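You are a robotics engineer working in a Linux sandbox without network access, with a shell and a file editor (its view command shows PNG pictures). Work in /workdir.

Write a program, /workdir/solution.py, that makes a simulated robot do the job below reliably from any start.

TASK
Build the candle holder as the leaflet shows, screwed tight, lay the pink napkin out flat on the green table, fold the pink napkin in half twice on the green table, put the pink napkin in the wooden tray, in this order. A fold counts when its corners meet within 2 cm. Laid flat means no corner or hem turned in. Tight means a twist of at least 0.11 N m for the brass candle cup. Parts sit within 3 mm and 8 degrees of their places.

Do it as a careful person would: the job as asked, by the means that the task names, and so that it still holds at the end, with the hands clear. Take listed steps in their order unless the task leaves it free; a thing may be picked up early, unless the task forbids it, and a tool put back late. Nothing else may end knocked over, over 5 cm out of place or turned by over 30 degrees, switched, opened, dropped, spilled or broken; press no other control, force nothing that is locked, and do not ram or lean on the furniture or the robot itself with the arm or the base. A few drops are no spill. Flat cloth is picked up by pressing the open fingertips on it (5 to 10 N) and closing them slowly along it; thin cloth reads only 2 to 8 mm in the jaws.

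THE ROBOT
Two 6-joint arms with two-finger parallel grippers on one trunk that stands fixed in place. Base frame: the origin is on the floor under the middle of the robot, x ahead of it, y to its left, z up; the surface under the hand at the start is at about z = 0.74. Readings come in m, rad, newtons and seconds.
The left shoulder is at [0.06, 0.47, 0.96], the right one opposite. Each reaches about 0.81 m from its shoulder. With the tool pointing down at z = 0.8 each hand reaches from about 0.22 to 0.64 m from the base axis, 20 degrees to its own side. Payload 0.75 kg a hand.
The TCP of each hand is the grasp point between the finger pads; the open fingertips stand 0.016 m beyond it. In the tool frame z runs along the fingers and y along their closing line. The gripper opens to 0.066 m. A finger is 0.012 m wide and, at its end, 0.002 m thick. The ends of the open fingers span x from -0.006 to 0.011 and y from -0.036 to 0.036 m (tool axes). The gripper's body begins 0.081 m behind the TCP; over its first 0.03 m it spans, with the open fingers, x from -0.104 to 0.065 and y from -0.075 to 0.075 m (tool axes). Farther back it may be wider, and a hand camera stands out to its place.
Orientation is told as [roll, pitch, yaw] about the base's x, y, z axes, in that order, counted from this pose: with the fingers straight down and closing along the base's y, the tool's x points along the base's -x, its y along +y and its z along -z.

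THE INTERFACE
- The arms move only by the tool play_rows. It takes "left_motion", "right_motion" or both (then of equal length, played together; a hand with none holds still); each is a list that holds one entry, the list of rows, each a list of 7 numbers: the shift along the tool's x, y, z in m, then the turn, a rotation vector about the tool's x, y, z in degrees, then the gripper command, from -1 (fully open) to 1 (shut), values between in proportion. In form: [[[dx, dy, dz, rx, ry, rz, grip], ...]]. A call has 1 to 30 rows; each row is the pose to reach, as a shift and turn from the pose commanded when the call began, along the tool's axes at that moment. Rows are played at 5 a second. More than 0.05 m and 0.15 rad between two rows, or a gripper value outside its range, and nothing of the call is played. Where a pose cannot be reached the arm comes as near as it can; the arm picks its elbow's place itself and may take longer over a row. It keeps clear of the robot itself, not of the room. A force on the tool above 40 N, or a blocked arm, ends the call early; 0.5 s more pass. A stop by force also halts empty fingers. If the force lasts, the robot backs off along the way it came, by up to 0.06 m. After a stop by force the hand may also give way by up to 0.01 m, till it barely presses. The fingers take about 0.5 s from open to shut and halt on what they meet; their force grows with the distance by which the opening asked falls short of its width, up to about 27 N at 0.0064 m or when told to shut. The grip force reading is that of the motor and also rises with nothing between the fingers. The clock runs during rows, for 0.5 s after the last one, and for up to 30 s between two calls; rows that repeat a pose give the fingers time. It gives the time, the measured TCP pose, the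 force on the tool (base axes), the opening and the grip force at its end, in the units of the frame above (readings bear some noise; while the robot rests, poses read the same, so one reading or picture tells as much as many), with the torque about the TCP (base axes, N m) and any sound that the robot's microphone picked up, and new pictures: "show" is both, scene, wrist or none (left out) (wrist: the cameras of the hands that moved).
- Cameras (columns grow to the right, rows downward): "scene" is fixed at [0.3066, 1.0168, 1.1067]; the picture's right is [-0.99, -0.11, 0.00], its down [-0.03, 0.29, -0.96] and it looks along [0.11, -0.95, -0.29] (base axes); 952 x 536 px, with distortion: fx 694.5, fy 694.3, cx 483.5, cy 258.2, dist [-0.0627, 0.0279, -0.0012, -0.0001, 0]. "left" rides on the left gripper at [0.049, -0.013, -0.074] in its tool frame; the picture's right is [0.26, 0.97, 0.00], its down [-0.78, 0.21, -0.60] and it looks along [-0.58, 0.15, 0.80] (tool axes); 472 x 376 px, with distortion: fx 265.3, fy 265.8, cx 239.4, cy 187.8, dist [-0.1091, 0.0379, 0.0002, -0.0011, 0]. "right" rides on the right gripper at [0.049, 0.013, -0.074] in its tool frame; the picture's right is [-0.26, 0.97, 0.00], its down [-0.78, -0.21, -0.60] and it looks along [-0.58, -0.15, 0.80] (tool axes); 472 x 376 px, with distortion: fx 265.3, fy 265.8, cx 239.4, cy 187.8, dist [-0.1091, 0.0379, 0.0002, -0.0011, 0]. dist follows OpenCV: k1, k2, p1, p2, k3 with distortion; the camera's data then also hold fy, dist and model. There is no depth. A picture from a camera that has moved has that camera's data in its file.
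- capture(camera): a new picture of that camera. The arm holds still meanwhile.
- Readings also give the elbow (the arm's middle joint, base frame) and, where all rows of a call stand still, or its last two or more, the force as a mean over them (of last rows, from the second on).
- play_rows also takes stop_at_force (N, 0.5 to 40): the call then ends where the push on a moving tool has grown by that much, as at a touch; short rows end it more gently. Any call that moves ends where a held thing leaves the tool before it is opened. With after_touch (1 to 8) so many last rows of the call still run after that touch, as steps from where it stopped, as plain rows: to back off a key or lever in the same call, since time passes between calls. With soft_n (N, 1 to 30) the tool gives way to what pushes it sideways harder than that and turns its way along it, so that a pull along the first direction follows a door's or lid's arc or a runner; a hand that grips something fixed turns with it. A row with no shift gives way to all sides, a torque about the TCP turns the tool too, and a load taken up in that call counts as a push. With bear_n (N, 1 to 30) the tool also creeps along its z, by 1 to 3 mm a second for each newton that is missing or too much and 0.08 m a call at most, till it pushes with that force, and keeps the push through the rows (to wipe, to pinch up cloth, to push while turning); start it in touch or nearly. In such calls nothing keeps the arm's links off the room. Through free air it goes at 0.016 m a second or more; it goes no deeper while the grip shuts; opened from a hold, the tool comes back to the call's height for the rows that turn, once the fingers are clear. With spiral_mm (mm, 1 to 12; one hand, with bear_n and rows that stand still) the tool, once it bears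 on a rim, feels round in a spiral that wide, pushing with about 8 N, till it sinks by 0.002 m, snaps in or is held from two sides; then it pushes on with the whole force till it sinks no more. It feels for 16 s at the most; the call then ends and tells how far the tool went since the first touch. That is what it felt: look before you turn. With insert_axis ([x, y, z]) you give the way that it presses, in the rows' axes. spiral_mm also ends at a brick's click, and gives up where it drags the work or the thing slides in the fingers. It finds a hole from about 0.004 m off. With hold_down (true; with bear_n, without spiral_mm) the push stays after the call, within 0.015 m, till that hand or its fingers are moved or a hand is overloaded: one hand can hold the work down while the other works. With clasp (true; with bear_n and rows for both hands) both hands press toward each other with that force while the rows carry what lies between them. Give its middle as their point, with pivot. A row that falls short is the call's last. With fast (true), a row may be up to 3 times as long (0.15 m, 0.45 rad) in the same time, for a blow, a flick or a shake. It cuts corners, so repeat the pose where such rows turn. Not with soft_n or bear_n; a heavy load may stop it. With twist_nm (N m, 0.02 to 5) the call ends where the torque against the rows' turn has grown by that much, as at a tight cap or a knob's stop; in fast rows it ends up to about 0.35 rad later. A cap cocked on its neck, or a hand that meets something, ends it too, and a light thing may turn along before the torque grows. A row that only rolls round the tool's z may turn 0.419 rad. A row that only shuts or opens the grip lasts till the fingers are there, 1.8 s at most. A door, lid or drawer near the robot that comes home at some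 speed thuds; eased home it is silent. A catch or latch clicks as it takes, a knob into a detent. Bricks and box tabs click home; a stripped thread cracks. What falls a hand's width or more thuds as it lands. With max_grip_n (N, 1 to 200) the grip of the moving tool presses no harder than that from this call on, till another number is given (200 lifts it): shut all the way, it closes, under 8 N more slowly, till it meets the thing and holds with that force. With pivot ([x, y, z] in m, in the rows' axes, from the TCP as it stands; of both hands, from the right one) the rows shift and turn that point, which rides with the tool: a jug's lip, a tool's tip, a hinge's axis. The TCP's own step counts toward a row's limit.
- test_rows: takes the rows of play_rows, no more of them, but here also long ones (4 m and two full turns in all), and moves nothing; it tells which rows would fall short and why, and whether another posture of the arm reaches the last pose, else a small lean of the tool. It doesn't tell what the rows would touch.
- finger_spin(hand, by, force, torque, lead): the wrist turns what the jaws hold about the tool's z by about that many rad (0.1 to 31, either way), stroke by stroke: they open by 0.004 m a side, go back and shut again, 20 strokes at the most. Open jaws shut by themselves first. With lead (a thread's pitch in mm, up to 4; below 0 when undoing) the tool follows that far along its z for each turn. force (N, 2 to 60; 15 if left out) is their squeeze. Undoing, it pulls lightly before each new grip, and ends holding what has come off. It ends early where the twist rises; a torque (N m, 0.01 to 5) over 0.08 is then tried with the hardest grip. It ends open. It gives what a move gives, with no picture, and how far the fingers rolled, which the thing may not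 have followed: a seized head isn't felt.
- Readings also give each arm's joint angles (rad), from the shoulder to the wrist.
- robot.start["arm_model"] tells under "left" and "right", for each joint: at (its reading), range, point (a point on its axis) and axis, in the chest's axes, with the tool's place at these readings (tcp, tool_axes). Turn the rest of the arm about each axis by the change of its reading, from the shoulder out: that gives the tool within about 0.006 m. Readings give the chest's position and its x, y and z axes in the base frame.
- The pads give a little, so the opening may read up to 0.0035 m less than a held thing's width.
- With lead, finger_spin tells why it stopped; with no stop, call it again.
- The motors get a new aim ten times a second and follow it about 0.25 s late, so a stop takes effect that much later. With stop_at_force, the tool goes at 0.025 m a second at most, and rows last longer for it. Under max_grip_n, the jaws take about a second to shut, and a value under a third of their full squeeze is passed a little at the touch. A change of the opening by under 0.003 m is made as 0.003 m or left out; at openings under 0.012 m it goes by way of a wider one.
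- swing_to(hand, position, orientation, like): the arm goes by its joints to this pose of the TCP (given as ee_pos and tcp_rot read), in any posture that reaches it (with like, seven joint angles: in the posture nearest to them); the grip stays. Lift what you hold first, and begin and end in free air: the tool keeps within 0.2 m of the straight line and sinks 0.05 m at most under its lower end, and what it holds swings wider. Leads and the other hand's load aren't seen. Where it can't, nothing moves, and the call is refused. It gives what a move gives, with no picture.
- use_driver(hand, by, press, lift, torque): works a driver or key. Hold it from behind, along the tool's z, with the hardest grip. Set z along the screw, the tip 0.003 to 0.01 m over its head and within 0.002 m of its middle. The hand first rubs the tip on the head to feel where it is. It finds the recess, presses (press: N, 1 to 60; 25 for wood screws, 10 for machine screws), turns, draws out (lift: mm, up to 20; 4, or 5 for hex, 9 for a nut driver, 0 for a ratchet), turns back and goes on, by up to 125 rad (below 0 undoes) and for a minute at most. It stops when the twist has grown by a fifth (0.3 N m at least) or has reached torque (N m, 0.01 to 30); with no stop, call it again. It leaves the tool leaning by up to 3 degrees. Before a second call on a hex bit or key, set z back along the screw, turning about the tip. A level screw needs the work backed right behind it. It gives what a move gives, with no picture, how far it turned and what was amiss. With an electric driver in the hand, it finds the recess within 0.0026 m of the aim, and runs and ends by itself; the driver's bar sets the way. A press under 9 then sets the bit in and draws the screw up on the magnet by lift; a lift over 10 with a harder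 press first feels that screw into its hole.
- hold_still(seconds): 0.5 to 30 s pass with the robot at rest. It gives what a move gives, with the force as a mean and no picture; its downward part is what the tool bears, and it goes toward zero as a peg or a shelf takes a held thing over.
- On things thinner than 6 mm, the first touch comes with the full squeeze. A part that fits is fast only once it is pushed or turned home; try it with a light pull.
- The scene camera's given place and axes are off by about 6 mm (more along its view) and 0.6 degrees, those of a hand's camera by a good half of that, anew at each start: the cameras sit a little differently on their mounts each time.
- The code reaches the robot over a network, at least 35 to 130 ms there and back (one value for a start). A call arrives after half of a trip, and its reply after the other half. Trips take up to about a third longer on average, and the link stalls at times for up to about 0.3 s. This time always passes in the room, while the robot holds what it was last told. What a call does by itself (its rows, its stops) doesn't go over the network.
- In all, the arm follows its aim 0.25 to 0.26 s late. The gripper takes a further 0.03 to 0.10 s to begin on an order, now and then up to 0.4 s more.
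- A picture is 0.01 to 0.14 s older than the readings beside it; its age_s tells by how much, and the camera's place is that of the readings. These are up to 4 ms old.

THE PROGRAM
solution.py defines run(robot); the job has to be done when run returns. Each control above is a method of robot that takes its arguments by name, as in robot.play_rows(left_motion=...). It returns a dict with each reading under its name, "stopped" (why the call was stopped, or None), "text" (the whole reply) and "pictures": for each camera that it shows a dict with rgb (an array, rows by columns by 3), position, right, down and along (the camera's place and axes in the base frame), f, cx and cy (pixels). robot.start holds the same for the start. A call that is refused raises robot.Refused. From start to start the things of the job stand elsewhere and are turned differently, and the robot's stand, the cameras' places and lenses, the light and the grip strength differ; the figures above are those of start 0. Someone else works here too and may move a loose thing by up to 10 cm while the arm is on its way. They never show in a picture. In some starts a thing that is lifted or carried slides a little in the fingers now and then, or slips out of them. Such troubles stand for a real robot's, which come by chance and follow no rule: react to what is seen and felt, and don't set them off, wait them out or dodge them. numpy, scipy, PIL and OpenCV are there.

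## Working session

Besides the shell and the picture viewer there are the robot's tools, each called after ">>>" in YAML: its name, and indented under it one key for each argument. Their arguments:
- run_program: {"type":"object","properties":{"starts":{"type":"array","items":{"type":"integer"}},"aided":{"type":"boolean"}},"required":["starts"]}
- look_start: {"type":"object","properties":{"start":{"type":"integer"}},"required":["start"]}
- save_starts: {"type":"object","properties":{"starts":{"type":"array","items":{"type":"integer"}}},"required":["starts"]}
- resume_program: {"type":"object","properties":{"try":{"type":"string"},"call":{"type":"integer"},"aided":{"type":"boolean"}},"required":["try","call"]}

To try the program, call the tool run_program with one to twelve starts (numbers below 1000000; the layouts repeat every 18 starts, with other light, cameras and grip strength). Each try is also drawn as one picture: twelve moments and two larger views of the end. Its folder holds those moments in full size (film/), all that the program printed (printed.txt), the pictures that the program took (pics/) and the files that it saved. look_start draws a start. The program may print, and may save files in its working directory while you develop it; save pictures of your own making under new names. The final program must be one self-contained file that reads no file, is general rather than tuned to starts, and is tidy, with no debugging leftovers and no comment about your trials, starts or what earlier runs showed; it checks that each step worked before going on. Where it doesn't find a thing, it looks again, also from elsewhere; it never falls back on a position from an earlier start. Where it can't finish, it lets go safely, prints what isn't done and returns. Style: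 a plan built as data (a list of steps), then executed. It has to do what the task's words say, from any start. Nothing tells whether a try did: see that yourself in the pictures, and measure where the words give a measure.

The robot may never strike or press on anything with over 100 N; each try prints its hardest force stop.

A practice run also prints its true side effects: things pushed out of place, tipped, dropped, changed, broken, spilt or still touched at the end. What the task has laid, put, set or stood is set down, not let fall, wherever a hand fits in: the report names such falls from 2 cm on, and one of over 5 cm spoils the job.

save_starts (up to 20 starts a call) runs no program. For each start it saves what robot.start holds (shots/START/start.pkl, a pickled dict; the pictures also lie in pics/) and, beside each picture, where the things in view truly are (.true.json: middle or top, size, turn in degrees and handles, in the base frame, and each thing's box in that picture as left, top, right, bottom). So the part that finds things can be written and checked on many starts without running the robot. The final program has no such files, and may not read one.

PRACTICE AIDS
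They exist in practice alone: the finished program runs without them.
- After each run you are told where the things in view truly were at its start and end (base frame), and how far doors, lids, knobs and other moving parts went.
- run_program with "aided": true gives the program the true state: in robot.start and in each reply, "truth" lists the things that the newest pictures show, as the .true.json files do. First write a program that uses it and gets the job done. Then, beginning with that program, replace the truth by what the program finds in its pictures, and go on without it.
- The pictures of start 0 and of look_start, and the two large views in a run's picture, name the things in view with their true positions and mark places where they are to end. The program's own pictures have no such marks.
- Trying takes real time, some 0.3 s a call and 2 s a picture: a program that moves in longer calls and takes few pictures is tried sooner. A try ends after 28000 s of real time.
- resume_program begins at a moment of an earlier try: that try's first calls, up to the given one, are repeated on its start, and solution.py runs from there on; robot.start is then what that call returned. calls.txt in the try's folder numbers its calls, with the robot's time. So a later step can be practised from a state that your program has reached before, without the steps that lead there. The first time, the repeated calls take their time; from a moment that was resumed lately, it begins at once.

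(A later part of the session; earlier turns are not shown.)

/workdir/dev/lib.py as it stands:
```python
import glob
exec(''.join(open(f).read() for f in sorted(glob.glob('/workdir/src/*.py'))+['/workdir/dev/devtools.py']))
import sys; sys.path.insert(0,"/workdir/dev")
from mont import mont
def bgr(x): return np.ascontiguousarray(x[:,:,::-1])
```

```bash
cd /workdir; sed -n 250,270p src/65_napkin.py; echo ----; grep -nE "W (STEP|AGAIN|sight|near|lying|grip|hand|put|search|above|tried|spiral|touch|turn|tight|check|stack)" runs/055_start34/dev.txt | sed -n '/screw/,$p' | cut -c1-230 | head -70
```

```text
            self.unpinch(start, HEM_GAP)
            raise Again("the fingers have not got the crease")
        end = {arm: (pose[0] + start[arm][0] - planned[arm][0], pose[1]) for arm, pose in end.items()}
        shares = np.linspace(0, 1, 13)[1:]
        widths = np.interp(shares, (0.25, 1), (HEM_GAP, 0.014))
        paths = {arm: [between(start[arm], end[arm], share) for share in shares] for arm in body.arms}
        paths[right] = [(pos + np.r_[-min(4 * share, 1) * LEAD * way, 0.004], rot) for share, (pos, rot) in zip(shares, paths[right])]
        for _ in range(4):
            first = (widths > left.width + 0.002).sum()
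            stopped = body.follow({arm: path[first:] for arm, path in paths.items()}, press={left: 7, right: 0},
                                  grip={left: [grip_for(width) for width in widths[first:]], right: 1}, max_grip_n=200)
            say("W slid", stopped, [(1000 * (arm.pos - paths[arm][-1][0])).round() for arm in body.arms], [arm.force.round() for arm in body.arms], left.width, right.width, round(1000 * (norm(left.tip - right.tip) - span)))
            if not stopped or left.width < 0.017:
                break
        body.go(right, (right.pos + np.r_[0.003 * way, 0], right.rot), speed=0.05)
        self.shut({left: end[left]}, 7, True)
        say("W held", left.width, right.width, dev_corners(body))
        if min(left.width, right.width) < EMPTY or left.width > BUNCH:
            self.unpinch(end, HEM_GAP)
            raise Again("the fingers have not got both layers")
        return span
----
237:W STEP screw the candle cup tight
241:W sight candle cup [0.4105 0.2874] 1.0 0.92 [ 0.0105 -0.0044  0.    ]
244:W near candle cup [0.409  0.2881] 0.92 [-0.0015  0.0007] [ 0.012  -0.0051  0.    ]
251:W touch candle cup [-0.0027  0.0026 -0.0024] [-8.2  5.7  6.2]
256:W grip candle cup 0.0248 [ 3.18 -1.01  2.58]
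258:W hand candle cup [-0.0011  0.0006  0.    ] 0.91
260:W hand candle cup [-0.0011  0.0006  0.    ] 0.91
264:W hand candle cup [-0.0004  0.0001  0.    ] 0.91
266:W AGAIN the candle cup has slipped out
267:W STEP screw the candle cup tight
274:W stack drip dish [0.3284 0.3908] [0.0005 0.0025] 0.9 [ 0.0106 -0.0038  0.0475]
278:W sight candle cup [0.3905 0.3448] 0.0 0.65 [ 0.0115 -0.0058 -0.002 ]
282:W sight candle cup [0.3913 0.346 ] 1.0 0.49 [ 0.0107 -0.007  -0.002 ]
286:W sight candle cup [0.3906 0.3435] 0.0 0.52 [ 0.0114 -0.0045 -0.002 ]
290:W lying candle cup [0.3913 0.345 ] [0.3436 0.9391 0.    ] 0.8163466272772033 [0.0007 0.0015] [ 0.  0. -1.]
295:W touch candle cup [ 0.002  -0.0003  0.0007] [-0.7  1.2 12.6]
298:W grip candle cup 0.0248 [ 5.69 -1.24 -2.27]
307:W sight candle cup [0.41   0.2828] 0.0 0.95 [ 0.011  -0.0048 -0.002 ]
311:W lying candle cup [0.4108 0.2813] [0.4488 0.8936 0.    ] 0.9361358124494745 [ 0.0008 -0.0015] [ 0.  0. -1.]
318:W touch candle cup [-0.0012  0.0004 -0.0024] [0.6 0.5 7.3]
321:W grip candle cup 0.0252 [-7.12  4.18  3.48]
330:W sight candle cup [0.4    0.2618] 0.0 0.95 [ 0.011  -0.0048 -0.002 ]
334:W lying candle cup [0.4007 0.2606] [0.5358 0.8444 0.    ] 0.9403938265034593 [ 0.0007 -0.0012] [ 0.  0. -1.]
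339:W touch candle cup [-0.0008  0.0006 -0.0025] [ 2.  -0.1  6.4]
342:W grip candle cup 0.0252 [-6.68  4.68  4.26]
351:W sight candle cup [0.3878 0.2374] 0.0 0.95 [ 0.0102 -0.0044 -0.002 ]
355:W lying candle cup [0.3878 0.2359] [0.5646 0.8253 0.    ] 0.9404473187819995 [ 0.     -0.0015] [ 0.  0. -1.]
362:W touch candle cup [-0.0007  0.0003 -0.0021] [ 0.5 -1.3  6.8]
365:W grip candle cup 0.0255 [-1.88  0.41 -2.05]
374:W sight candle cup [0.3777 0.2205] 0.0 0.81 [ 0.0083 -0.0085 -0.002 ]
378:W lying candle cup [0.3762 0.216 ] [0.6288 0.7776 0.    ] 0.9517915309446254 [-0.0015 -0.0045] [ 0.0094  0.6441 -0.7648]
379:W AGAIN the candle cup does not lie as it seemed to
380:W STEP screw the candle cup tight
388:W stack drip dish [0.3261 0.3911] [0.0005 0.0025] 0.9 [ 0.0109 -0.0041  0.0475]
392:W sight candle cup [0.3774 0.22  ] 0.0 0.82 [ 0.0086 -0.008  -0.002 ]
396:W lying candle cup [0.3762 0.2163] [0.633  0.7742 0.    ] 0.9507042253521126 [-0.0012 -0.0037] [ 0.0394  0.643  -0.7648]
397:W AGAIN the candle cup does not lie as it seemed to
398:W STEP screw the candle cup tight
406:W stack drip dish [0.3264 0.3911] [0.0005 0.002 ] 0.9 [ 0.0106 -0.0041  0.0475]
410:W sight candle cup [0.3774 0.2208] 0.0 0.82 [ 0.0086 -0.0088 -0.002 ]
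414:W lying candle cup [0.3774 0.2171] [0. 0. 1.] 0.8267691322446366 [ 0.     -0.0037] [-0.0078  0.6442 -0.7648]
415:W AGAIN the candle cup does not lie as it seemed to
416:W STEP screw the candle cup tight
424:W stack drip dish [0.3261 0.3913] [0.0005 0.0025] 0.91 [ 0.0109 -0.0043  0.0475]
428:W sight candle cup [0.376  0.2164] 0.0 0.95 [ 0.01   -0.0044 -0.002 ]
432:W lying candle cup [0.3764 0.2149] [0.633  0.7742 0.    ] 0.943609022556391 [ 0.0004 -0.0015] [ 0.  0. -1.]
438:W touch candle cup [-0.0012  0.0005 -0.002 ] [-0.1 -0.2  7. ]
441:W grip candle cup 0.0252 [-2.92  1.53 -1.26]
450:W sight candle cup [0.3647 0.2085] 0.0 0.81 [ 0.0083 -0.0085 -0.002 ]
454:W lying candle cup [0.3629 0.2048] [0.6534 0.757  0.    ] 0.9459370904325033 [-0.0018 -0.0037] [ 0.0437  0.6427 -0.7648]
455:W AGAIN the candle cup does not lie as it seemed to
456:W STEP screw the candle cup tight
464:W stack drip dish [0.3264 0.3911] [0.0005 0.0015] 0.9 [ 0.0106 -0.0041  0.0475]
468:W sight candle cup [0.3629 0.2048] 0.0 0.95 [ 0.0101 -0.0048 -0.002 ]
472:W lying candle cup [0.3633 0.2033] [0.6862 0.7275 0.    ] 0.9464045246431457 [ 0.0004 -0.0015] [ 0.  0. -1.]
477:W touch candle cup [-0.0006  0.0006 -0.002 ] [ 0.6 -1.  10.4]
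480:W grip candle cup 0.0252 [-2.78  3.03 -0.65]
489:W sight candle cup [0.3527 0.1962] 0.0 0.82 [ 0.0073 -0.0082 -0.002 ]
493:W lying candle cup [0.3505 0.1924] [0.6841 0.7294 0.    ] 0.9373144176839326 [-0.0022 -0.0038] [ 0.0558  0.6418 -0.7648]
494:W AGAIN the candle cup does not lie as it seemed to
495:W STEP screw the candle cup tight
503:W stack drip dish [0.3261 0.3911] [0.0005 0.002 ] 0.9 [ 0.0109 -0.0041  0.0475]
507:W sight candle cup [0.3507 0.1919] 0.0 0.95 [ 0.0093 -0.0039 -0.002 ]
511:W lying candle cup [0.3517 0.1936] [0.6634 0.7482 0.    ] 0.9222752163928635 [0.001  0.0017] [-0.465  -0.4984 -0.7317]
517:W touch candle cup [ 0.0011 -0.0004 -0.0007] [ 4.8 -0.7  6.8]
520:W grip candle cup 0.0248 [ 4.08 -1.87 -1.68]
521:W AGAIN no free spot is in reach
523:W STEP set down the part in the hand
524:W AGAIN no free spot is in reach
525:W STEP let go of the napkin
```

```bash
cd /workdir; cat src/50_parts_seeing.py
```

```text
# --------------------------------------------------------------------------------------------
# Seeing the parts of the candle holder
# --------------------------------------------------------------------------------------------

def is_red(tint):
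    return (tint[..., 0] > 0.68) & (tint[..., 1] > -0.25)


def is_teal(tint):
    return (tint[..., 0] < -0.12) & (tint[..., 1] < 0.15)


def is_brass(tint):
    return (tint[..., 1] < -0.3) & (tint[..., 0] + tint[..., 1] < -0.13)


def is_birch(tint):
    return near_colour(tint, (0.25, -0.2), (0.36, -0.33), 0.08)


@dataclasses.dataclass(eq=False)
class Part:
    """A round part of the holder."""

    name: str
    radius: float
    height: float
    seat: float         # the height of its underside in the finished holder
    width: float        # where it is held
    gap: float          # of the fingers as they go round it
    ledge: float        # the height of what the fingertips then come down on
    hold: float         # and their height as they hold it
    colour: object      # the test for its colour
    shown: list         # rings (height, inner radius, outer radius) that show this colour
    bare: list          # and rings that do not
    profile: list = ()  # heights and radii, if it can fall over

    @property
    def patch(self):
        """A looser shape that fits the part whether it stands or lies."""
        if not self.profile:
            return self
        return dataclasses.replace(self, shown=[(self.radius, 0.0, 0.7 * self.radius)],
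                                   bare=[(self.radius, self.height / 2 + 0.009, self.height / 2 + 0.02)])


FOOT = Part("birch foot", 0.047, 0.059, 0.0, 0.006, 0.03, 0.024, 0.024,
            is_birch, [(0.024, 0.008, 0.044)], [(0.024, 0.046, 0.058)])
COLLAR = Part("leaf collar", 0.056, 0.012, 0.024, 0.018, 0.028, 0.005, 0.005,
              is_teal, [(0.005, 0.0, 0.042)], [(0.005, 0.044, 0.066)])
RING = Part("berry ring", 0.03, 0.012, 0.036, 0.058, OPENING, 0.0, 0.0,
            is_red, [(0.007, 0.015, 0.029)], [(0.012, 0.0, 0.009), (0.006, 0.03, 0.04)])
DISH = Part("drip dish", 0.027, 0.011, 0.048, 0.054, OPENING, 0.0, 0.0,
            is_brass, [(0.001, 0.008, 0.027), (0.011, 0.012, 0.027)], [(0.006, 0.034, 0.044)])
CUP = Part("candle cup", 0.014, 0.03, 0.05, 0.028, 0.044, 0.0, 0.015,
           is_brass, [(0.001, 0.0, 0.0085), (0.011, 0.0, 0.014), (0.03, 0.008, 0.014)], [(0.016, 0.022, 0.034)],
           [(0.0, 0.008), (0.0099, 0.008), (0.01, 0.014), (0.03, 0.014)])
CANDLE = Part("candle", 0.0105, 0.075, 0.06, 0.021, 0.038, 0.0, 0.032,
              is_red, [(h, 0.0, 0.0105) for h in (0.022, 0.045, 0.067)], [(0.055, 0.014, 0.03)],
              [(0.0, 0.009), (0.0015, 0.0105), (0.067, 0.0105), (0.072, 0.007), (0.075, 0.002)])
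PARTS = [FOOT, COLLAR, RING, DISH, CUP, CANDLE]


def silhouette(view, foot, axis, profile):
    """The pixels that a round thing with this profile covers."""
    first = unit(np.cross(axis, [0.6, 0.48, 0.64]))
    angles = np.linspace(0, 2 * math.pi, 20, endpoint=False)[:, None]
    circle = np.cos(angles) * first + np.sin(angles) * np.cross(axis, first)
    pixels = view.project([foot + height * axis + radius * circle for height, radius in profile])
    mask = np.zeros(view.rgb.shape[:2], np.uint8)
    if pixels.min() > -2000:
        for pair in zip(pixels, pixels[1:]):
            cv2.fillConvexPoly(mask, cv2.convexHull(np.round(16 * np.concatenate(pair)).astype(np.int32)), 1, shift=4)
    return mask > 0


def open_to_view(view, covers, others):
    """The pixels that show no finger, nothing of the covers' colours and none of the other things."""
    hidden = grown(grown(np.any([cover(view.tint) for cover in covers], 0), -2), 4)
    for xy, radius, height in others:
        hidden |= silhouette(view, at(xy), UP, [(0, radius + 0.006), (height + 0.003, radius + 0.006)])
    return view.free & ~hidden


def over_table(view):
    """The pixels within the outline of the table top."""
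    patches = cv2.findContours(grown(is_table(view.tint) & view.free, -3).astype(np.uint8), cv2.RETR_EXTERNAL, cv2.CHAIN_APPROX_SIMPLE)[0]
    mask = np.zeros(view.free.shape, np.uint8)
    if patches:
        cv2.fillConvexPoly(mask, cv2.convexHull(max(patches, key=cv2.contourArea)), 1)
    return mask > 0


def find_part(views, part, centre, half, step=0.001, base=0.0, covers=(is_pink,), others=()):
    """The place within a square where the part most likely stands, and how well it fits there, up to 1.

    Its underside is taken to be at the height base. Things of the colours in covers may hide some of it.
    Others, each with its place, radius and height, are not to be mistaken for it.
    """
    border = round(0.07 / step)
    offsets = step * np.linalg.norm(np.mgrid[-border:border + 1, -border:border + 1], axis=0)
    count = 2 * (round(half / step) + border) + 1
    xy = np.asarray(centre)[:2] + step * (np.stack(np.mgrid[:count, :count], -1) - count // 2)
    clear = [open_to_view(view, covers, others) for view in views]
    masks = {colour: [np.dstack([colour(view.tint) & free, free]).astype(np.float32) for view, free in zip(views, clear)]
             for colour in (part.colour, is_table)}

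    def share(colour, height, inner, outer, unseen):
        points = np.dstack([xy, np.full((count, count), TABLE_Z + base + height)])
        both = sum(view.sample(mask, points) for view, mask in zip(views, masks[colour]))
        ring = np.clip(np.minimum(offsets - inner + (inner == 0), outer - offsets) / step + 0.5, 0, 1)
        coloured, seen = cv2.filter2D(both, -1, ring / ring.sum())[border:-border, border:-border].transpose(2, 0, 1)
        return np.clip(np.maximum(coloured + 0.03 * unseen, 0) / (seen + 0.03), 0, 1)

    fit = (np.prod([share(part.colour, *ring, 0) for ring in part.shown], 0) ** (1 / len(part.shown))
           * np.prod([1 - share(part.colour, *ring, 1) ** 1.5 for ring in part.bare], 0))
    if half > 0.05:
        fit *= np.minimum(4 * share(is_table, -base, 0.05, 0.07, 0), 1)
    best = np.unravel_index(cv2.GaussianBlur(fit, (0, 0), 1).argmax(), fit.shape)
    return xy[border:, border:][best], float(fit[best])


def find_stance(view, part, near, others):
    """How a part that can fall over stands or lies near a place: its middle's place, its axis, and the fit."""
    clear = open_to_view(view, (is_pink,), others) & over_table(view)
    clear &= silhouette(view, at(near), UP, [(0, 0.06), (part.height, 0.06)])
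    coloured = grown(part.colour(view.tint) & clear, 12) & (np.linalg.norm(view.tint[..., :2], axis=-1) > 0.14)
    coloured = grown(grown(coloured & clear, 3), -3)

    def pose(guess, lying):
        axis = np.r_[toward(guess[2] / part.height * 2), 0] if lying else UP
        return (at(guess, part.radius) - axis * part.height / 2 if lying else at(guess)), axis

    def overlap(guess, lying):
        drawn = silhouette(view, *pose(guess, lying), part.profile) & clear
        return np.count_nonzero(drawn & coloured) / max(np.count_nonzero(drawn | coloured), 1)

    def refined(guess, lying):
        fit, ways = overlap(guess, lying), np.r_[np.eye(3)[:2 + lying], -np.eye(3)[:2 + lying]]
        for step in (0.012, 0.006, 0.003, 0.0015, 0.0007, 0.0003):
            while (best := max((overlap(guess + step * way, lying), k) for k, way in enumerate(ways)))[0] > fit:
                fit, guess = best[0], guess + step * ways[best[1]]
        return guess[:2], pose(guess, lying)[1], fit

    stances = [refined(np.r_[near, angle * part.height / 2], True) for angle in np.arange(8) * math.pi / 4]
    return max(stances + [refined(np.r_[near, 0], False)], key=lambda stance: stance[2])


def find_leaflet(spots):
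    """A box round the leaflet's board, from the spots that lie in one sloping plane; or None."""
    spots = spots[(np.abs(spots - [0.72, 0.22, 0.89]) < [0.25, 0.45, 0.135]).all(1)]
    if len(spots) < 20:
        return None
    a, b, c = spots[np.random.default_rng(0).integers(len(spots), size=(3, 400))]
    normals = unit(np.cross(b - a, c - a))
    on = (np.abs(spots @ normals.T - dot(normals, a)) < 0.005) & (np.abs(normals[:, 0]) > 0.6)
    board = spots[on[:, on.sum(0).argmax()]]
    if len(board) < 20:
        return None
    normal = np.linalg.svd(board - board.mean(0), full_matrices=False)[2][2]
    level = unit(np.cross(UP, normal))
    axes = np.stack([level, np.cross(normal, level), normal], 1)
    low, high = (board @ axes).min(0), (board @ axes).max(0)
    return Box(axes @ (low + high) / 2, axes, np.maximum((high - low) / 2 + [0.015, 0.06, 0], [0.21, 0.16, 0]))


TRAY = 0.235            # its sides, outside
TRAY_RIM = 0.028        # heights of its rim and its floor
TRAY_FLOOR = 0.005


def is_wood(tint):
    return near_colour(tint, (0.3, -0.12), (0.52, -0.28), 0.1) & (tint[..., 2] < -0.3)


def find_tray(views, centre, colours=(is_wood,)):
    """The tray's centre and heading, if all of it shows in these colours near a place; else None."""
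    top = Map(views, centre, 0.32, TRAY_RIM, 0.002)
    wood = np.any([top.anywhere(colour) for colour in colours], 0) & ~top.anywhere(is_table)
    wood = grown(grown(grown(wood, 2), -10), 8)
    if wood.any():
        centre, angle, sizes = fit_rectangle(top.outline(wood))
        if np.abs(sizes - TRAY).max() < 0.025:
            return centre, angle
    return None


class Room:
    """What stands where on the table."""

    def __init__(self, views, spots):
        self.map = Map(views, (0.5, 0.05), 0.6, step=0.004)
        self.leaflet = find_leaflet(spots)
        self.tray = find_tray(views, (0.5, -0.32))
        self.edge = cv2.convexHull(self.map.outline(grown(grown(self.map.anywhere(is_table), -3), 3)).astype(np.float32))
        self.places, self.built = {}, []
        for part in PARTS:
            self.places[part] = find_part(views, part, (0.48, 0.25), 0.36, 0.003, others=self.others(part))[0]
        bare = self.map.anywhere(is_table)
        for part, xy in self.places.items():
            bare |= np.linalg.norm(self.map.xy - xy, axis=-1) < part.radius + 0.012
        self.space = cv2.distanceTransform(grown(grown(bare, 2), -2).astype(np.uint8), cv2.DIST_L2, 5) * self.map.step

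    def things(self, but=None):
        """The place, radius and height of each loose part and of the holder as far as it is built."""
        things = [(self.places[part], part.radius, part.height) for part in PARTS if part not in self.built + [but]]
        if but not in self.built:
            things += [(self.places[FOOT], part.radius, part.seat + part.height) for part in self.built]
        return things

    def others(self, part):
        """The place, radius and height of the things that a part could be mistaken for."""
        alike = [other for other in self.places if other.colour is part.colour and other is not part]
        return [(self.places[FOOT], other.radius, other.seat + other.height) if other in self.built
                else (self.places[other], other.radius, other.height) for other in alike]

    def boxes(self, but=None):
        """Boxes round all that the hands must keep off."""
        boxes = [slab(xy, 0, (0.9 * radius, 0.9 * radius), height) for xy, radius, height in self.things(but)]
        if self.tray:
            boxes.append(slab(*self.tray, (TRAY / 2, TRAY / 2), TRAY_RIM))
        return boxes + [self.leaflet] * (self.leaflet is not None)

    def clearance(self, centre, angle, half):
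        """The room round a rectangle on the table, up to the nearest thing and up to the table's edge."""
        corners = centre + np.array([(1, 1), (1, -1), (-1, 1), (-1, -1)]) * half @ turn(UP * angle)[:2, :2].T
        return (min(slab(centre, angle, half, 0.02).gap(box) for box in self.boxes()),
                min(cv2.pointPolygonTest(self.edge, tuple(corner), True) for corner in corners))

    def within_tray(self, places):
        """How far inside the tray's outline these places stay."""
        return TRAY / 2 - np.abs((places - self.tray[0]) @ turn(UP * self.tray[1])[:2, :2]).max()

    def floor_at(self, xy, closing):
        """The height of the table or the tray's floor under open fingers, or None if something is in their way."""
        if self.tray and self.within_tray(xy + np.outer([-0.027, 0.027], toward(closing))) > 0.018:
            return TRAY_FLOOR
        return 0.0 if min(self.clearance(xy, closing, (0.027, 0.007))) > 0.003 else None

    def free_spots(self, arm, part, radius, liking):
        """The spots in easy reach, with this much room round them, that a function of places likes best."""
        xy = self.map.xy[::3, ::3][self.space[::3, ::3] > radius + 0.012]
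        far = np.linalg.norm(xy - arm.shoulder[:2], axis=1)
        room = np.where((far > 0.27) & (far < 0.53) & (xy[:, 0] > 0.29), 0.03, 0)
        for place, own, _ in self.things(part):
            room = np.minimum(room, np.linalg.norm(xy - place, axis=1) - own - radius)
        if self.leaflet:
            above = np.c_[xy, np.full(len(xy), TABLE_Z + 0.16)]
            room = np.minimum(room, Box(above, np.eye(3), (0.115, 0.115, 0.04)).gap(self.leaflet))
        order = np.argsort(np.maximum(far - 0.46, 0) - liking(xy) - 3 * room)
        if not (room > 0.008).any():
            raise Failed("there is no room for the " + part.name)
        return xy[order[room[order] > 0.008][:60]]
```

```bash
cd /workdir; cat src/25_planning.py; sed -n 1,149p src/10_geometry.py | grep -v '^$' | sed -n 18,140p
```

```text
# --------------------------------------------------------------------------------------------
# Planning how the hands hold cloth
# --------------------------------------------------------------------------------------------

LEANS = np.arange(-1.2, 1.21, 0.1)
LEANED = np.array([attitude(0, lean) for lean in LEANS])


class Station:
    """A place for the fingertips, with their closing line level along a heading or tilted toward it.

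    The hand is free to lean about that line, and to tilt by up to slack more or less.
    """

    def __init__(self, tip, closing, tilt=0.0, slack=0.0):
        self.tip, self.closing, self.tilt, self.slack = np.array(tip, float), closing, tilt, slack

    def choices(self, arm, flip, obstacles):
        """For each lean, the cost, position and orientation of an arm's best pose, with its hand this way round."""
        tilts = np.arange(-self.slack, self.slack + 0.01, 0.15)
        tilts -= tilts[np.abs(tilts).argmin()]
        hinge = np.r_[-across(toward(self.closing)), 0]
        leaned = turn(UP * (self.closing + flip * math.pi / 2)) @ LEANED
        rot = np.array([turn(hinge * (self.tilt + tilt)) for tilt in tilts])[:, None] @ leaned
        pos = tipped(self.tip, rot)[0]
        good = arm.reaches(pos, rot)
        for box in obstacles:
            good[good] = hand_box((pos[good], rot[good])).gap(box) > 0.005
        cost = np.where(good, np.add.outer(1.5 * tilts ** 2, LEANS ** 2) + 0.03 * arm.wrist(pos, rot)[..., 5] ** 2, np.inf)
        best = cost.argmin(0), np.arange(len(LEANS))
        return cost[best], pos[best], rot[best]


def joint_cost(choices):
    """The cost of the arms' choices taken together, by their leans; infinite where the hands would meet."""
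    cost = functools.reduce(np.add.outer, [own[0] for own in choices]).copy()
    if len(choices) == 2:
        picks = np.nonzero(np.isfinite(cost))
        first, second = (hand_box((pos[pick], rot[pick])) for (_, pos, rot), pick in zip(choices, picks))
        cost[picks] += np.where(first.gap(second) > 0.02, 0, np.inf)
    return cost


def plan_hands(stations, obstacles, stiffness):
    """Poses for a list of {arm: Station}: their cost and a list of {arm: pose}, or infinity and None.

    The stiffness weighs how a hand's lean changes from one station to the next.
    """
    arms, best = list(stations[0]), (math.inf, None)
    choices = functools.cache(lambda k, arm, flip: stations[k][arm].choices(arm, flip, obstacles))
    change = stiffness * np.subtract.outer(LEANS, LEANS) ** 2
    for flips in itertools.product((1, -1), repeat=len(arms)):
        totals, reached = [], 0.0
        while len(totals) < len(stations) and np.isfinite(reached).any():
            reached = reached + joint_cost([choices(len(totals), *key) for key in zip(arms, flips)])
            totals.append(reached)
            for _ in arms:
                reached = (reached[..., None] + change).min(-2).T
        if not totals[-1].min() / len(stations) < best[0]:
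            continue
        poses, ahead = [], 0.0
        for k in reversed(range(len(stations))):
            picks = np.unravel_index((totals[k] + ahead).argmin(), totals[k].shape)
            ahead = functools.reduce(np.add.outer, [change[pick] for pick in picks])
            poses.insert(0, {arm: tuple(own[pick] for own in choices(k, arm, flip)[1:]) for arm, flip, pick in zip(arms, flips, picks)})
        if np.abs(np.diff([[arm.wrist(*own[arm])[5] for arm in arms] for own in poses], axis=0)).max(initial=0) < 2:
            best = totals[-1].min() / len(stations), poses
    return best


def in_line(arms, middle, line, span, height, closing, tilt=0.0, slack=0.0):
    """Stations for both hands, a span apart on a line that runs from the right hand to the left."""
    return {arm: Station(at(middle + line * arm.side * span / 2, height), closing, tilt, slack) for arm in arms}


def legs(poses):
    """A list of {arm: pose} as {arm: list of poses}."""
    return {arm: [own[arm] for own in poses] for arm in poses[0]}


# --------------------------------------------------------------------------------------------
# Geometry
# --------------------------------------------------------------------------------------------
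def norm(v):
    return float(np.linalg.norm(v))
def unit(v):
    return np.asarray(v, float) / np.maximum(np.linalg.norm(v, axis=-1, keepdims=True), 1e-12)
def dot(a, b):
    return (a * b).sum(-1)
def turn(vector):
    """Rotation matrix of a rotation vector."""
    return cv2.Rodrigues(np.array(vector, float))[0]
def turn_of(matrix):
    """Rotation vector of a rotation matrix."""
    skew = np.array([matrix[2, 1] - matrix[1, 2], matrix[0, 2] - matrix[2, 0], matrix[1, 0] - matrix[0, 1]]) / 2
    cosine = (np.trace(matrix) - 1) / 2
    if cosine < -0.99:
        return cv2.Rodrigues(np.array(matrix))[0].ravel()
    return unit(skew) * math.atan2(norm(skew), cosine)
def wrap(angle):
    return (angle + math.pi) % (2 * math.pi) - math.pi
def heading(v):
    return math.atan2(v[1], v[0])
def toward(angle):
    return np.array([math.cos(angle), math.sin(angle)])
def across(v):
    """The plane vector turned a quarter turn to the left."""
    return np.array([-v[1], v[0]])
def at(xy, height=0.0):
    """The point at this height over the table."""
    return np.array([xy[0], xy[1], TABLE_Z + height])
def attitude(yaw, lean=0.0):
    """Tool orientation: fingers down, closing across the heading yaw, their tips leaning out along it."""
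    return turn(UP * yaw) @ turn([0, -lean, 0]) @ DOWN
def yaw_of(rot):
    return heading(rot[:2, 1]) - math.pi / 2
def between(a, b, share):
    """The pose a share of the way from pose a to pose b."""
    return a[0] + share * (b[0] - a[0]), turn(share * turn_of(b[1] @ a[1].T)) @ a[1]
def fit_rectangle(points):
    """The smallest rectangle round plane points: its centre, the heading nearest to x of a side, and its sizes."""
    centre, sizes, degrees = cv2.minAreaRect((1000 * points).astype(np.float32))
    quarters = round(degrees / 90)
    return np.array(centre) / 1000, math.radians(degrees - 90 * quarters), np.roll(sizes, quarters) / 1000
class Box:
    """A box, or an array of like boxes: the middle, the axes as columns, and the half sizes along them."""
    def __init__(self, middle, axes, half):
        self.middle, self.axes, self.half = np.array(middle, float), np.array(axes, float), np.array(half, float)
    def gap(self, other):
        """The widest slab that fits between the two boxes; below zero where they overlap."""
        own, others = np.broadcast_arrays(self.axes, other.axes)
        a, b = np.swapaxes(own, -1, -2), np.swapaxes(others, -1, -2)
        mixed = np.cross(a[..., None, :], b[..., None, :, :]).reshape(*a.shape[:-2], 9, 3)
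        normals = np.concatenate([a, b, mixed], -2)
        lengths = np.linalg.norm(normals, axis=-1)
        gaps = (np.abs(normals @ (other.middle - self.middle)[..., None])[..., 0]
                - np.abs(normals @ own) @ self.half - np.abs(normals @ others) @ other.half)
        return np.where(lengths > 1e-3, gaps / np.maximum(lengths, 1e-3), -1).max(-1)
def slab(centre, angle, half, height):
    """A box that stands on the table, with these half sizes along and across a heading."""
    return Box(at(centre, height / 2), turn(UP * angle), (*half, height / 2))
def hand_box(pose):
    """The gripper's body and wrist, with the TCP at this pose or these poses."""
    return Box(pose[0] + pose[1] @ [-0.0195, 0, -0.135], pose[1], [0.0845, 0.075, 0.06])
STAND = Box((-0.1, 0, 0.81), np.eye(3), (0.28, 0.7, 0.03))     # the slab that carries the arms
TABLE = Box((0.6, 0, TABLE_Z - 0.1), np.eye(3), (1.0, 1.0, 0.1))
def raised(pose, height):
    return pose[0] + UP * height, pose[1]
def tipped(tip, rot):
    """The pose that has the fingertips over tip, with their lower edge at its height."""
    return tip - rot @ [0.003, 0, TIP] + 0.005 * np.abs(rot[..., 2, :1]) * UP, rot
def cheapest(cost, pos, rot, complaint):
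    """The pose of least cost."""
    best = np.argmin(cost)
    if not np.isfinite(cost[best]):
        raise Failed(complaint)
    return pos[best], rot[best]
```

```bash
cd /workdir; for s in 23 24; do echo == $s; grep -nE "W (STEP|AGAIN|sight|near|lying|grip|hand|put|search|above|tried|spiral|touch|check)" runs/055_start$s/dev.txt | sed -n '/screw/,/move the holder/p' | cut -c1-170 | head -36; done; echo == 27;  grep -nE "W (STEP|AGAIN|sight|near|lying|grip|hand|put|search|above|tried|spiral|touch|check)" runs/055_start27/dev.txt | sed -n '/berry ring on/,/drip dish on/p' | cut -c1-150 | awk 'NR<14 || NR>38' | head -40
```

```text
== 23
297:W STEP screw the candle cup tight
301:W sight candle cup [0.32   0.2768] 1.0 0.94 [-0.001  -0.0028  0.    ]
304:W near candle cup [0.3197 0.2772] 0.95 [-0.0003  0.0004] [-0.0007 -0.0032  0.    ]
310:W touch candle cup [-0.0009 -0.     -0.0009] [-8.4  5.6  9.8]
314:W grip candle cup 0.0248 [ 2.56 -2.94 -1.77]
316:W hand candle cup [-0.0044  0.0008 -0.    ] 0.91
321:W grip candle cup 0.0248 [-4.02  2.95  2.64]
323:W hand candle cup [0.0014 0.0005 0.    ] 0.91
326:W AGAIN the candle cup has slipped out
327:W STEP screw the candle cup tight
338:W sight candle cup [0.3377 0.3235] 0.0 0.86 [-0.0017 -0.0035 -0.001 ]
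342:W sight candle cup [0.337  0.3233] 0.0 0.9 [-0.001  -0.0033 -0.001 ]
346:W lying candle cup [0.3367 0.3215] [0.4536 0.8912 0.    ] 0.9076099604375145 [-0.0003 -0.0018] [ 0.  0. -1.]
353:W touch candle cup [-0.0015  0.0008 -0.0007] [-8.7  4.1  9.6]
356:W grip candle cup 0.0256 [ 0.03  0.02 -2.04]
365:W sight candle cup [0.3277 0.3139] 0.0 0.88 [-0.0007 -0.0039 -0.001 ]
369:W lying candle cup [0.3271 0.3121] [0.3809 0.9246 0.    ] 0.9074585635359116 [-0.0006 -0.0018] [ 0.  0. -1.]
375:W touch candle cup [-0.0015  0.0006 -0.0007] [-4.6  2.8 13.4]
378:W grip candle cup 0.0254 [ 2.69 -2.33 -2.28]
387:W sight candle cup [0.3305 0.3015] 0.0 0.87 [-0.0005 -0.0035 -0.001 ]
391:W lying candle cup [0.3305 0.2995] [0.3709 0.9287 0.    ] 0.9054421768707483 [ 0.    -0.002] [ 0.  0. -1.]
399:W touch candle cup [-0.0015  0.0015 -0.0007] [-9.8  6.3 12.9]
402:W grip candle cup 0.0258 [ 1.34  0.05 -2.74]
411:W sight candle cup [0.3285 0.2878] 0.0 0.87 [-0.0015 -0.0038 -0.001 ]
415:W lying candle cup [0.3281 0.2856] [0.4187 0.9081 0.    ] 0.9087202718006795 [-0.0004 -0.0022] [ 0.  0. -1.]
422:W touch candle cup [-0.0016  0.0012 -0.0008] [-8.9  5.8  9.8]
425:W grip candle cup 0.0258 [ 0.67 -0.21 -3.28]
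434:W sight candle cup [0.3271 0.2648] 0.0 0.87 [-0.0011 -0.0038 -0.001 ]
438:W lying candle cup [0.3341 0.2768] [-0.4499 -0.8931  0.    ] 0.8929352922788372 [0.007 0.012] [-0.4766 -0.5361 -0.6967]
439:W AGAIN the candle cup does not lie as it seemed to
440:W STEP screw the candle cup tight
452:W sight candle cup [0.3273 0.2648] 0.0 0.88 [-0.0013 -0.0038 -0.001 ]
456:W lying candle cup [0.3295 0.2682] [0.464  0.8858 0.    ] 0.9127211457455771 [0.0022 0.0034] [-0.4701 -0.5419 -0.6967]
464:W touch candle cup [-0.0001 -0.0008 -0.0001] [-3.7  1.7  9.7]
467:W grip candle cup 0.0246 [ 0.37  0.55 -1.37]
474:W put candle cup [0.3323 0.2523 0.7448] [-8.5  5.2 24.8] [-0.6457 -0.2546 -0.7199]
== 24
250:W STEP screw the candle cup tight
254:W sight candle cup [0.4367 0.3928] 1.0 0.67 [-0.0007 -0.0008  0.    ]
257:W near candle cup [0.4363 0.3928] 0.86 [-0.0004  0.    ] [-0.0003 -0.0008  0.    ]
263:W touch candle cup [-0.0002  0.0011 -0.0036] [ 2.7  0.8 10.5]
267:W grip candle cup 0.026 [ 7.29 -0.68 -2.64]
269:W hand candle cup [-0.0012 -0.0012 -0.0001] 0.93
274:W put candle cup [0.4482 0.3398 0.7367] [-10.1   2.2   5.4] [-0.0981  0.033  -0.9946]
280:W sight candle cup [0.4456 0.3391] 1.0 0.96 [ 0.0014 -0.0011  0.    ]
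283:W near candle cup [0.4456 0.3384] 0.96 [ 0.     -0.0007] [ 0.0014 -0.0004  0.    ]
288:W touch candle cup [-0.0013  0.0003 -0.0026] [-7.7  1.7  1.9]
293:W grip candle cup 0.0252 [-6.79  1.48  2.37]
295:W hand candle cup [-0.0009 -0.0014 -0.    ] 0.9
297:W hand candle cup [-0.0009 -0.0014 -0.    ] 0.9
300:W AGAIN the candle cup has slipped out
301:W STEP screw the candle cup tight
312:W sight candle cup [0.4395 0.3434] 1.0 0.96 [ 0.0005 -0.0004  0.    ]
315:W near candle cup [0.4399 0.343 ] 0.98 [ 0.0004 -0.0004] [0.0001 0.     0.    ]
323:W touch candle cup [-0.0013  0.0016 -0.0033] [-3.8  2.1  4.6]
327:W grip candle cup 0.0264 [ 4.1  -0.8  -1.79]
329:W hand candle cup [-0.0028 -0.0013 -0.    ] 0.91
331:W hand candle cup [-0.0028 -0.0013 -0.    ] 0.91
335:W hand candle cup [-0.0002 -0.002   0.    ] 0.91
338:W check [ 0.    -0.002] 0.65
343:W above true off [-0.0024  0.0003 -0.0013] believed [-0.0006  0.0007  0.0028]
345:W tried [ 0.0004  0.0003 -0.0049] [0.1 0.  9.3]
356:W grip candle cup 0.0264 [-4.64  1.87  0.66]
371:W grip candle cup 0.0248 [-5.79  0.58  1.38]
385:W grip candle cup 0.0258 [ 1.41  0.09 -1.63]
400:W grip candle cup 0.0264 [ 4.05 -1.29 -1.24]
414:W STEP move the holder out of the way
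== 27
117:W STEP put the berry ring on the stud
121:W sight berry ring [0.475 0.399] 1.0 0.79 [ 0.006 -0.006  0.   ]
125:W sight berry ring [0.476 0.4  ] 1.0 0.79 [ 0.005 -0.007  0.   ]
129:W sight berry ring [0.476 0.399] 1.0 0.79 [ 0.005 -0.006  0.   ]
133:W sight berry ring [0.476 0.4  ] 1.0 0.79 [ 0.005 -0.007  0.   ]
137:W sight berry ring [0.476 0.399] 1.0 0.79 [ 0.005 -0.006  0.   ]
141:W sight berry ring [0.476 0.398] 1.0 0.78 [ 0.005 -0.005  0.   ]
145:W sight berry ring [0.476 0.399] 1.0 0.79 [ 0.005 -0.006  0.   ]
149:W sight berry ring [0.476 0.4  ] 1.0 0.79 [ 0.005 -0.007  0.   ]
150:W AGAIN the berry ring is not where it was seen
151:W STEP put the berry ring on the stud
161:W sight berry ring [0.476 0.399] 1.0 0.79 [ 0.005 -0.006  0.   ]
165:W sight berry ring [0.476 0.398] 1.0 0.78 [ 0.005 -0.005  0.   ]
269:W sight berry ring [0.476 0.4  ] 1.0 0.78 [ 0.005 -0.007  0.   ]
270:W AGAIN the berry ring is not where it was seen
271:W STEP put the berry ring on the stud
281:W sight berry ring [0.476 0.399] 1.0 0.79 [ 0.005 -0.006  0.   ]
285:W sight berry ring [0.476 0.4  ] 1.0 0.79 [ 0.005 -0.007  0.   ]
289:W sight berry ring [0.476 0.399] 1.0 0.79 [ 0.005 -0.006  0.   ]
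292:W near berry ring [0.475 0.399] 0.77 [-0.001  0.   ] [ 0.006 -0.006  0.   ]
297:W touch berry ring [-0.0023  0.0008 -0.003 ] [-6.9  1.2  7.8]
300:W grip berry ring 0.0575 [-8.53  0.91  5.95]
302:W hand berry ring [-0.0012  0.      0.    ] 0.86
306:W hand berry ring [-0.0002 -0.0004 -0.    ] 0.74
309:W check [-0.006  0.002] 0.61
314:W above true off [ 0.0018 -0.0012  0.0027] believed [0.0002 0.0002 0.0038]
316:W tried [ 0.0019 -0.0003 -0.0024] [ 0.  -0.1  9.3]
318:W spiral [-0.0059 -0.0011 -0.0248] [-0.75  0.67  7.15]
332:W STEP put the drip dish on the stud
```

```bash
cd /workdir; cat dev/a3.py; cat dev/a4.py; ls v/open | head -3; ls v/open | wc -l; cat dev/devtools.py
```

```text
"""recompute open napkins of runs -> v/open/RUN.pkl"""
exec(open('/workdir/dev/lib.py').read())
import re,ast
cv2.setNumThreads(1)
os.makedirs('/workdir/v/open',exist_ok=True)
for run in sys.argv[1:]:
    key=run.split('start')[1]; looks={}; acts=[]; prev=None
    for l in open(f'/workdir/runs/{run}/dev.txt'):
        if l.startswith(('W sweep','W square','W stroke','W fetch','W stretch','W fold','W AGAIN')): acts.append(l.strip())
        if l.startswith('LOOK'):
            w=l.split(); looks[int(w[1])]=dict(run=run,n=int(w[1]),area=float(w[5]),acts=acts,prev=prev,true=np.array(ast.literal_eval(re.search(r'\[\[.*\]\]$',l.strip()).group(0)))/1000); acts=[]; prev=int(w[1])
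    want={n for n,d in looks.items() if d['area']>0.9}; V={}
    with open(f'/workdir/runs/{run}/log.pkl','rb') as f:
        n=-1
        while True:
            try: name,kw,r=pickle.load(f)
            except Exception: break
            n+=1
            if n==0: body=Body(Replay(r)); load_cal(body,key)
            if n+1 in want or n in want or n+2 in want:
                if 'left_ee_pos' in r: body.take(r)
                for c,p in (r.get('pictures') or {}).items():
                    if c!='scene': p['rgb']=cv2.imdecode(p['rgb'],1); V[n]=View(p,{'left':body.left,'right':body.right}[c])
    for n in want:
        if n in V and n-1 in V:
            d=looks[n]; d['views']=[(v.rgb,v.matrix,v.dist,v.pos,v.rot,v.arm.table,v.free) for v in (V[n-1],V[n])]
            nap=Napkin([V[n-1],V[n]],d['true'].mean(0)[:2],0.24)
            d.update(quad=nap.quad,missing=nap.missing,sides=nap.sides,diag=nap.diagonals,flat=nap.is_flat(),score=[max([c.score for c in nap.corners if norm(c.xy-xy)<0.015],default=0) for xy in nap.quad])
            im=np.pad(map_image(nap.map),((40,40),(40,40),(0,0))); d['crops']=[im[y:y+80,x:x+80] for x,y in map_px(nap.map,nap.quad)]
    pickle.dump(looks,open(f'/workdir/v/open/{run}.pkl','wb'))
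exec(open('/workdir/dev/lib.py').read())
R=[]
for f in sorted(glob.glob('/workdir/v/open/*.pkl')):
    for n,d in pickle.load(open(f,'rb')).items():
        if 'quad' in d and d['flat']:
            c=d['true']; own=[int(np.linalg.norm(c[:,:2]-q,axis=1).argmin()) for q in d['quad']]
            if len(set(own))<4: continue
            for k,o in enumerate(own):
                # how far the true corner lies inside the outline's ideal corner, with the common shift removed
                q=d['quad']; e=c[own,:2]-q; sh=np.median(e,0); u=unit(q[k]-q.mean(0))
                diag=norm(c[o,:2]-c[o-2,:2]); other=norm(c[o-1,:2]-c[o-3,:2])
                R.append(dict(tag=f"{d['run'][1:3]}_{d['run'][9:]}:{n}",k=k,own=o,score=d['score'][k],miss=1000*d['missing'][k],diag=1000*diag,other=1000*other,z=1000*c[o,2],crop=d['crops'][k],ins=-1000*(e[k]-sh)@u,minscore=min(d['score'])))
print(len(R)//4,'flat looks')
S=np.array([r['score'] for r in R]); print(np.histogram(S,np.arange(0,1.01,0.1))[0])
for lo in np.arange(0,1,0.1):
    r=[x for x in R if lo<=x['score']<lo+0.1]
    if r: print(round(lo,1),len(r),'own odd',sum(x['own']%2 for x in r),'diag',np.percentile([x['diag'] for x in r],[10,50,90]).round(),'miss',np.percentile([x['miss'] for x in r],[10,50,90]).round(),'z',np.percentile([x['z'] for x in r],[50,90]).round())
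low=sorted([r for r in R if r['score']<0.72],key=lambda r:r['score'])[:91]; ims=[]
for r in low:
    im=cv2.resize(r['crop'],(136,136),interpolation=cv2.INTER_CUBIC); cv2.putText(im,f"{r['score']:.2f} m{r['miss']:.0f} o{r['own']}",(2,12),0,0.42,(0,0,0),1); cv2.putText(im,f"d{r['diag']:.0f} z{r['z']:.0f} i{r['ins']:.0f}",(2,130),0,0.42,(0,0,0),1); ims.append(im)
while len(ims)%13: ims.append(ims[0]*0)
cv2.imwrite('/workdir/v/a.png',np.vstack([np.hstack(ims[k:k+13]) for k in range(0,len(ims),13)]))
044_start0.pkl
044_start1.pkl
044_start10.pkl
122
# ---- development only ----
import pickle, time, os, sys
np.set_printoptions(precision=4, suppress=True, linewidth=170)
_LOG=open('dev.txt','w') if os.path.exists('.link') else sys.stdout
def say(*a):
    print(*a,file=_LOG,flush=True)
class Recorder:
    def __init__(s,robot):
        s._r=robot; s.start=robot.start; s.Refused=robot.Refused; s.n=0; s.truth={}; s._t(robot.start)
        s.f=open('log.pkl','wb'); pickle.dump(('start',{},robot.start),s.f); s.t0=time.time(); s.time=robot.start.get('t',0)
    def _t(s,r):
        for t in r.get('truth') or []:
            if 'centre' in t: s.truth[t['name']]=t
    def __getattr__(s,name):
        def call(**kw):
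            r=getattr(s._r,name)(**kw); s.n+=1; s._t(r); s.time=r.get('t',s.time)
            r2=dict(r)
            if r.get('pictures'):
                r2['pictures']={c:{**p,'rgb':cv2.imencode('.png',p['rgb'])[1]} for c,p in r['pictures'].items()}
            pickle.dump((name,kw,r2),s.f); s.f.flush()
            if name!='capture':
                hs=[h for h in('left','right') if h+'_motion' in kw or kw.get('hand')==h]
                say(f"  [{s.n}] t={s.time:.1f} rt={time.time()-s.t0:.0f} {name}",{k:v for k,v in kw.items() if 'motion' not in k} or '',*[f"{h[0]}:{len(kw.get(h+'_motion',[[]])[0])} {r[h+'_ee_pos']} F{r[h+'_force']} Tz{r[h+'_torque'][2]} w{r[h+'_width']}" for h in hs if h+'_ee_pos' in r],(r.get('stopped') or '')[:150],*[l for l in r['text'].split('\n') if ':' not in l[:32] and not l.startswith(('stopped','left joints','right joints'))],*[l for l in r['text'].split('\n') if l.startswith('sound')])
            else: say(f"  [{s.n}] capture {kw['camera']}")
            return r
        return call
def read_log(path):
    out=[]
    with open(path+'/log.pkl','rb') as f:
        while True:
            try: x=pickle.load(f)
            except Exception: break
            if isinstance(x,list): return x
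            for p in (x[2].get('pictures') or {}).values():
                if p['rgb'].ndim<3: p['rgb']=cv2.imdecode(p['rgb'],1)
            out.append(x)
    return out
class Replay:
    def __init__(s,start): s.start=start
def logged_views(path):
    L=read_log(path); body=Body(Replay(L[0][2])); V=[]
    for n,(name,kw,r) in enumerate(L):
        if 'left_ee_pos' in r: body.take(r)
        for c,p in (r.get('pictures') or {}).items():
            v=View(p,{'left':body.left,'right':body.right}.get(c)); v.n=n; v.cam=c; v.raw=p; v.truth={t['name']:t for t in r.get('truth') or [] if 'centre' in t}; V.append(v)
    return L,body,V
def dev_key(robot):
    return os.path.basename(os.getcwd()).split('_start')[1].split('_')[0]
def dev_cal(robot, body):
    """calibrate, or load the calibration when resumed"""
    f=f'/workdir/dev/cal/{dev_key(robot)}.pkl'
    if robot.start['t']>0.5 or (os.path.exists(f) and globals().get('SKIP_CAL')):
        for a,c in zip(body.arms,pickle.load(open(f,'rb'))): a.offsets,a.mount,_,a.table=c
        return
    views,spots=calibrate(body)
    for a in body.arms: say(np.degrees(a.offsets),a.mount)
    pickle.dump([(a.offsets,a.mount,0,a.table) for a in body.arms],open(f,'wb'))
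def load_cal(body,key,V=()):
    for a,c in zip(body.arms,pickle.load(open(f'/workdir/dev/cal/{key}.pkl','rb'))): a.offsets,a.mount,_,a.table=c
    for v in V: v.place()
def map_image(top):
    t=top.tint; g=t[...,2]-(t[...,0]+t[...,1])/3
    im=np.clip(np.exp(np.dstack([g+t[...,1]-0.1,g,g+t[...,0]-0.1]))*150,0,255).astype(np.uint8)*top.known[...,None].astype(np.uint8)
    return np.ascontiguousarray(im[::-1,::-1])
def map_px(top,xy):
    p=(np.asarray(xy)[...,:2]-top.origin)/top.step; n=len(top.xy)
    return np.round(np.stack([n-1-p[...,1],n-1-p[...,0]],-1)).astype(np.int32)
def draw_napkin(nap,truth=None,marks=()):
    top=nap.map; im=map_image(top); P=lambda xy:tuple(int(x) for x in map_px(top,xy))
    cv2.polylines(im,[map_px(top,nap.rim)],True,(255,120,0),1)
    for c in nap.corners:
        for d in (c.first,c.second): cv2.line(im,P(c.xy),P(c.xy+0.02*d),(0,0,0),1)
        cv2.putText(im,f'{c.score:.2f}',P(c.xy-0.02*unit(c.first+c.second)+[0,0.012]),0,0.4,(0,0,160),1)
    if truth:
        for k,c in enumerate(truth['own_corners']): cv2.circle(im,P(c),2,(0,255,255),-1); cv2.putText(im,str(k),P(c),0,0.4,(0,255,255),1)
    for m in marks: cv2.circle(im,P(m),3,(0,200,0),-1)
    return im
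TRUE_NAMES={'birch foot':'birch foot','leaf collar':'teal leaf collar','berry ring':'red berry ring','drip dish':'brass drip dish','candle cup':'brass candle cup','candle':'short red candle'}
def true_of(body,part):
    t=body.robot.truth.get(TRUE_NAMES[part.name])
    return np.array(t['centre'])-[0,0,TABLE_Z+part.height/2] if t else np.zeros(3)
def dev_survey(run):
    """views and spots of an earlier try's look round"""
    L,b,V=logged_views('/workdir/runs/'+run); load_cal(b,run.split('start')[1],V)
    vs=[v for v in V if v.arm and 0<v.n<28]
    return vs,adjust(vs,find_tracks(vs),b.arms)
def dev_steps(b,steps):
    try:
        for f in steps:
            for k in range(6):
                try:
                    if k: b.recover()
                    f(); break
                except Again as e: say('W AGAIN',e)
            else: raise Failed('tries')
    except Failed as e: say('W FAILED',e); print('failed',e)
def dev_corners(body):
    if not body.robot.truth: return ''
    body.view(); return [[round(x*1000) for x in (c[0],c[1],c[2]-TABLE_Z)] for c in body.robot.truth['pink napkin']['own_corners']]
def dev_look(f):
    n=f.napkin; r=f.body.robot; t=r.truth.get('pink napkin')
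    cv2.imwrite(f'nap{r.n:03d}.png',draw_napkin(n,t,n.quad))
    say('LOOK',r.n,'rt',round(time.time()-r.t0),'area',round(n.area/SIDE**2,3),(n.sides*1000).round(),(n.diagonals*1000).round(),(n.sizes*1000).round(),(n.missing*1000).round(),n.whole,*([t['lies_open'],t['top_z'],[[round(x*1000) for x in (c[0],c[1],c[2]-TABLE_Z)] for c in t['own_corners']]] if t else []))
    if time.time()-r.t0>r.__dict__.get('limit',1e9): raise Late()
def dev_variant(body): return VARIANTS.get(int(dev_key(body.robot)),0)
VARIANTS={}
def dev_save(robot,room,b,f):
    d=dict(places={p.name:v for p,v in room.places.items()},built=[p.name for p in room.built],leaflet=room.leaflet and (room.leaflet.middle,room.leaflet.axes,room.leaflet.half),tray=room.tray,edge=room.edge,space=room.space,level=b.level,site=f.site,hem=f.swept,centre=f.napkin and f.napkin.centre)
    pickle.dump(d,open(f'state{robot.n:03d}.pkl','wb'))
def dev_restore(body,path):
    d=pickle.load(open('/workdir/runs/'+path,'rb')); P={p.name:p for p in PARTS}
    room=Room.__new__(Room); room.places={P[n]:v for n,v in d['places'].items()}; room.built=[P[n] for n in d['built']]; room.leaflet=d['leaflet'] and Box(*d['leaflet'])
    room.tray,room.edge,room.space=d['tray'],d['edge'],d['space']; room.map=Map.__new__(Map); room.map.step=0.004; room.map.xy=np.array([-0.1,-0.55])+0.004*np.stack(np.mgrid[:300,:300],-1)
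    b=Builder(body,room); b.level=d['level']; f=Folder.__new__(Folder); f.refolds=0; f.body,f.room,f.site,f.swept=body,room,d['site'],d['hem'] if isinstance(d['hem'],list) else [FAR]; f.napkin=Napkin.__new__(Napkin); f.napkin.centre=d['centre']
    return room,b,f
def dev_execute(robot,room,b,f,plan,limit=1e9):
    def wrap_(step,act=None):
        act=step.action
        def go():
            dev_save(robot,room,b,f); act()
        step.action=go
    for s in plan: wrap_(s)
    robot.limit=limit
    try: left=execute(plan)
    except Late: left=['late']
    say('W LEFT',left); print('left:',left[:1],'rt',round(time.time()-robot.t0))
class Late(Exception): pass
def dev_lays(f,poses,site,least):
    if least<0.002 or not f.body.robot.truth: return
    d=np.r_[toward(site[1]),0]; sh=lambda P,w,h=0:{a:(p[0]+w*d+h*UP,p[1]) for a,p in P.items()}
    say('W B push back'); f.carry([sh(poses[-1],0.015)],0.05)
    say('W C no drag'); f.carry([poses[-2],sh(poses[-4],-0.02)],0.12,rest=3); f.carry([sh(poses[-3],-0.03),sh(poses[-2],-0.003),poses[-1]],0.1)
    say('W D again'); f.carry([poses[-2],poses[-4]],0.12,rest=3); f.carry(poses[-3:],0.1)
```

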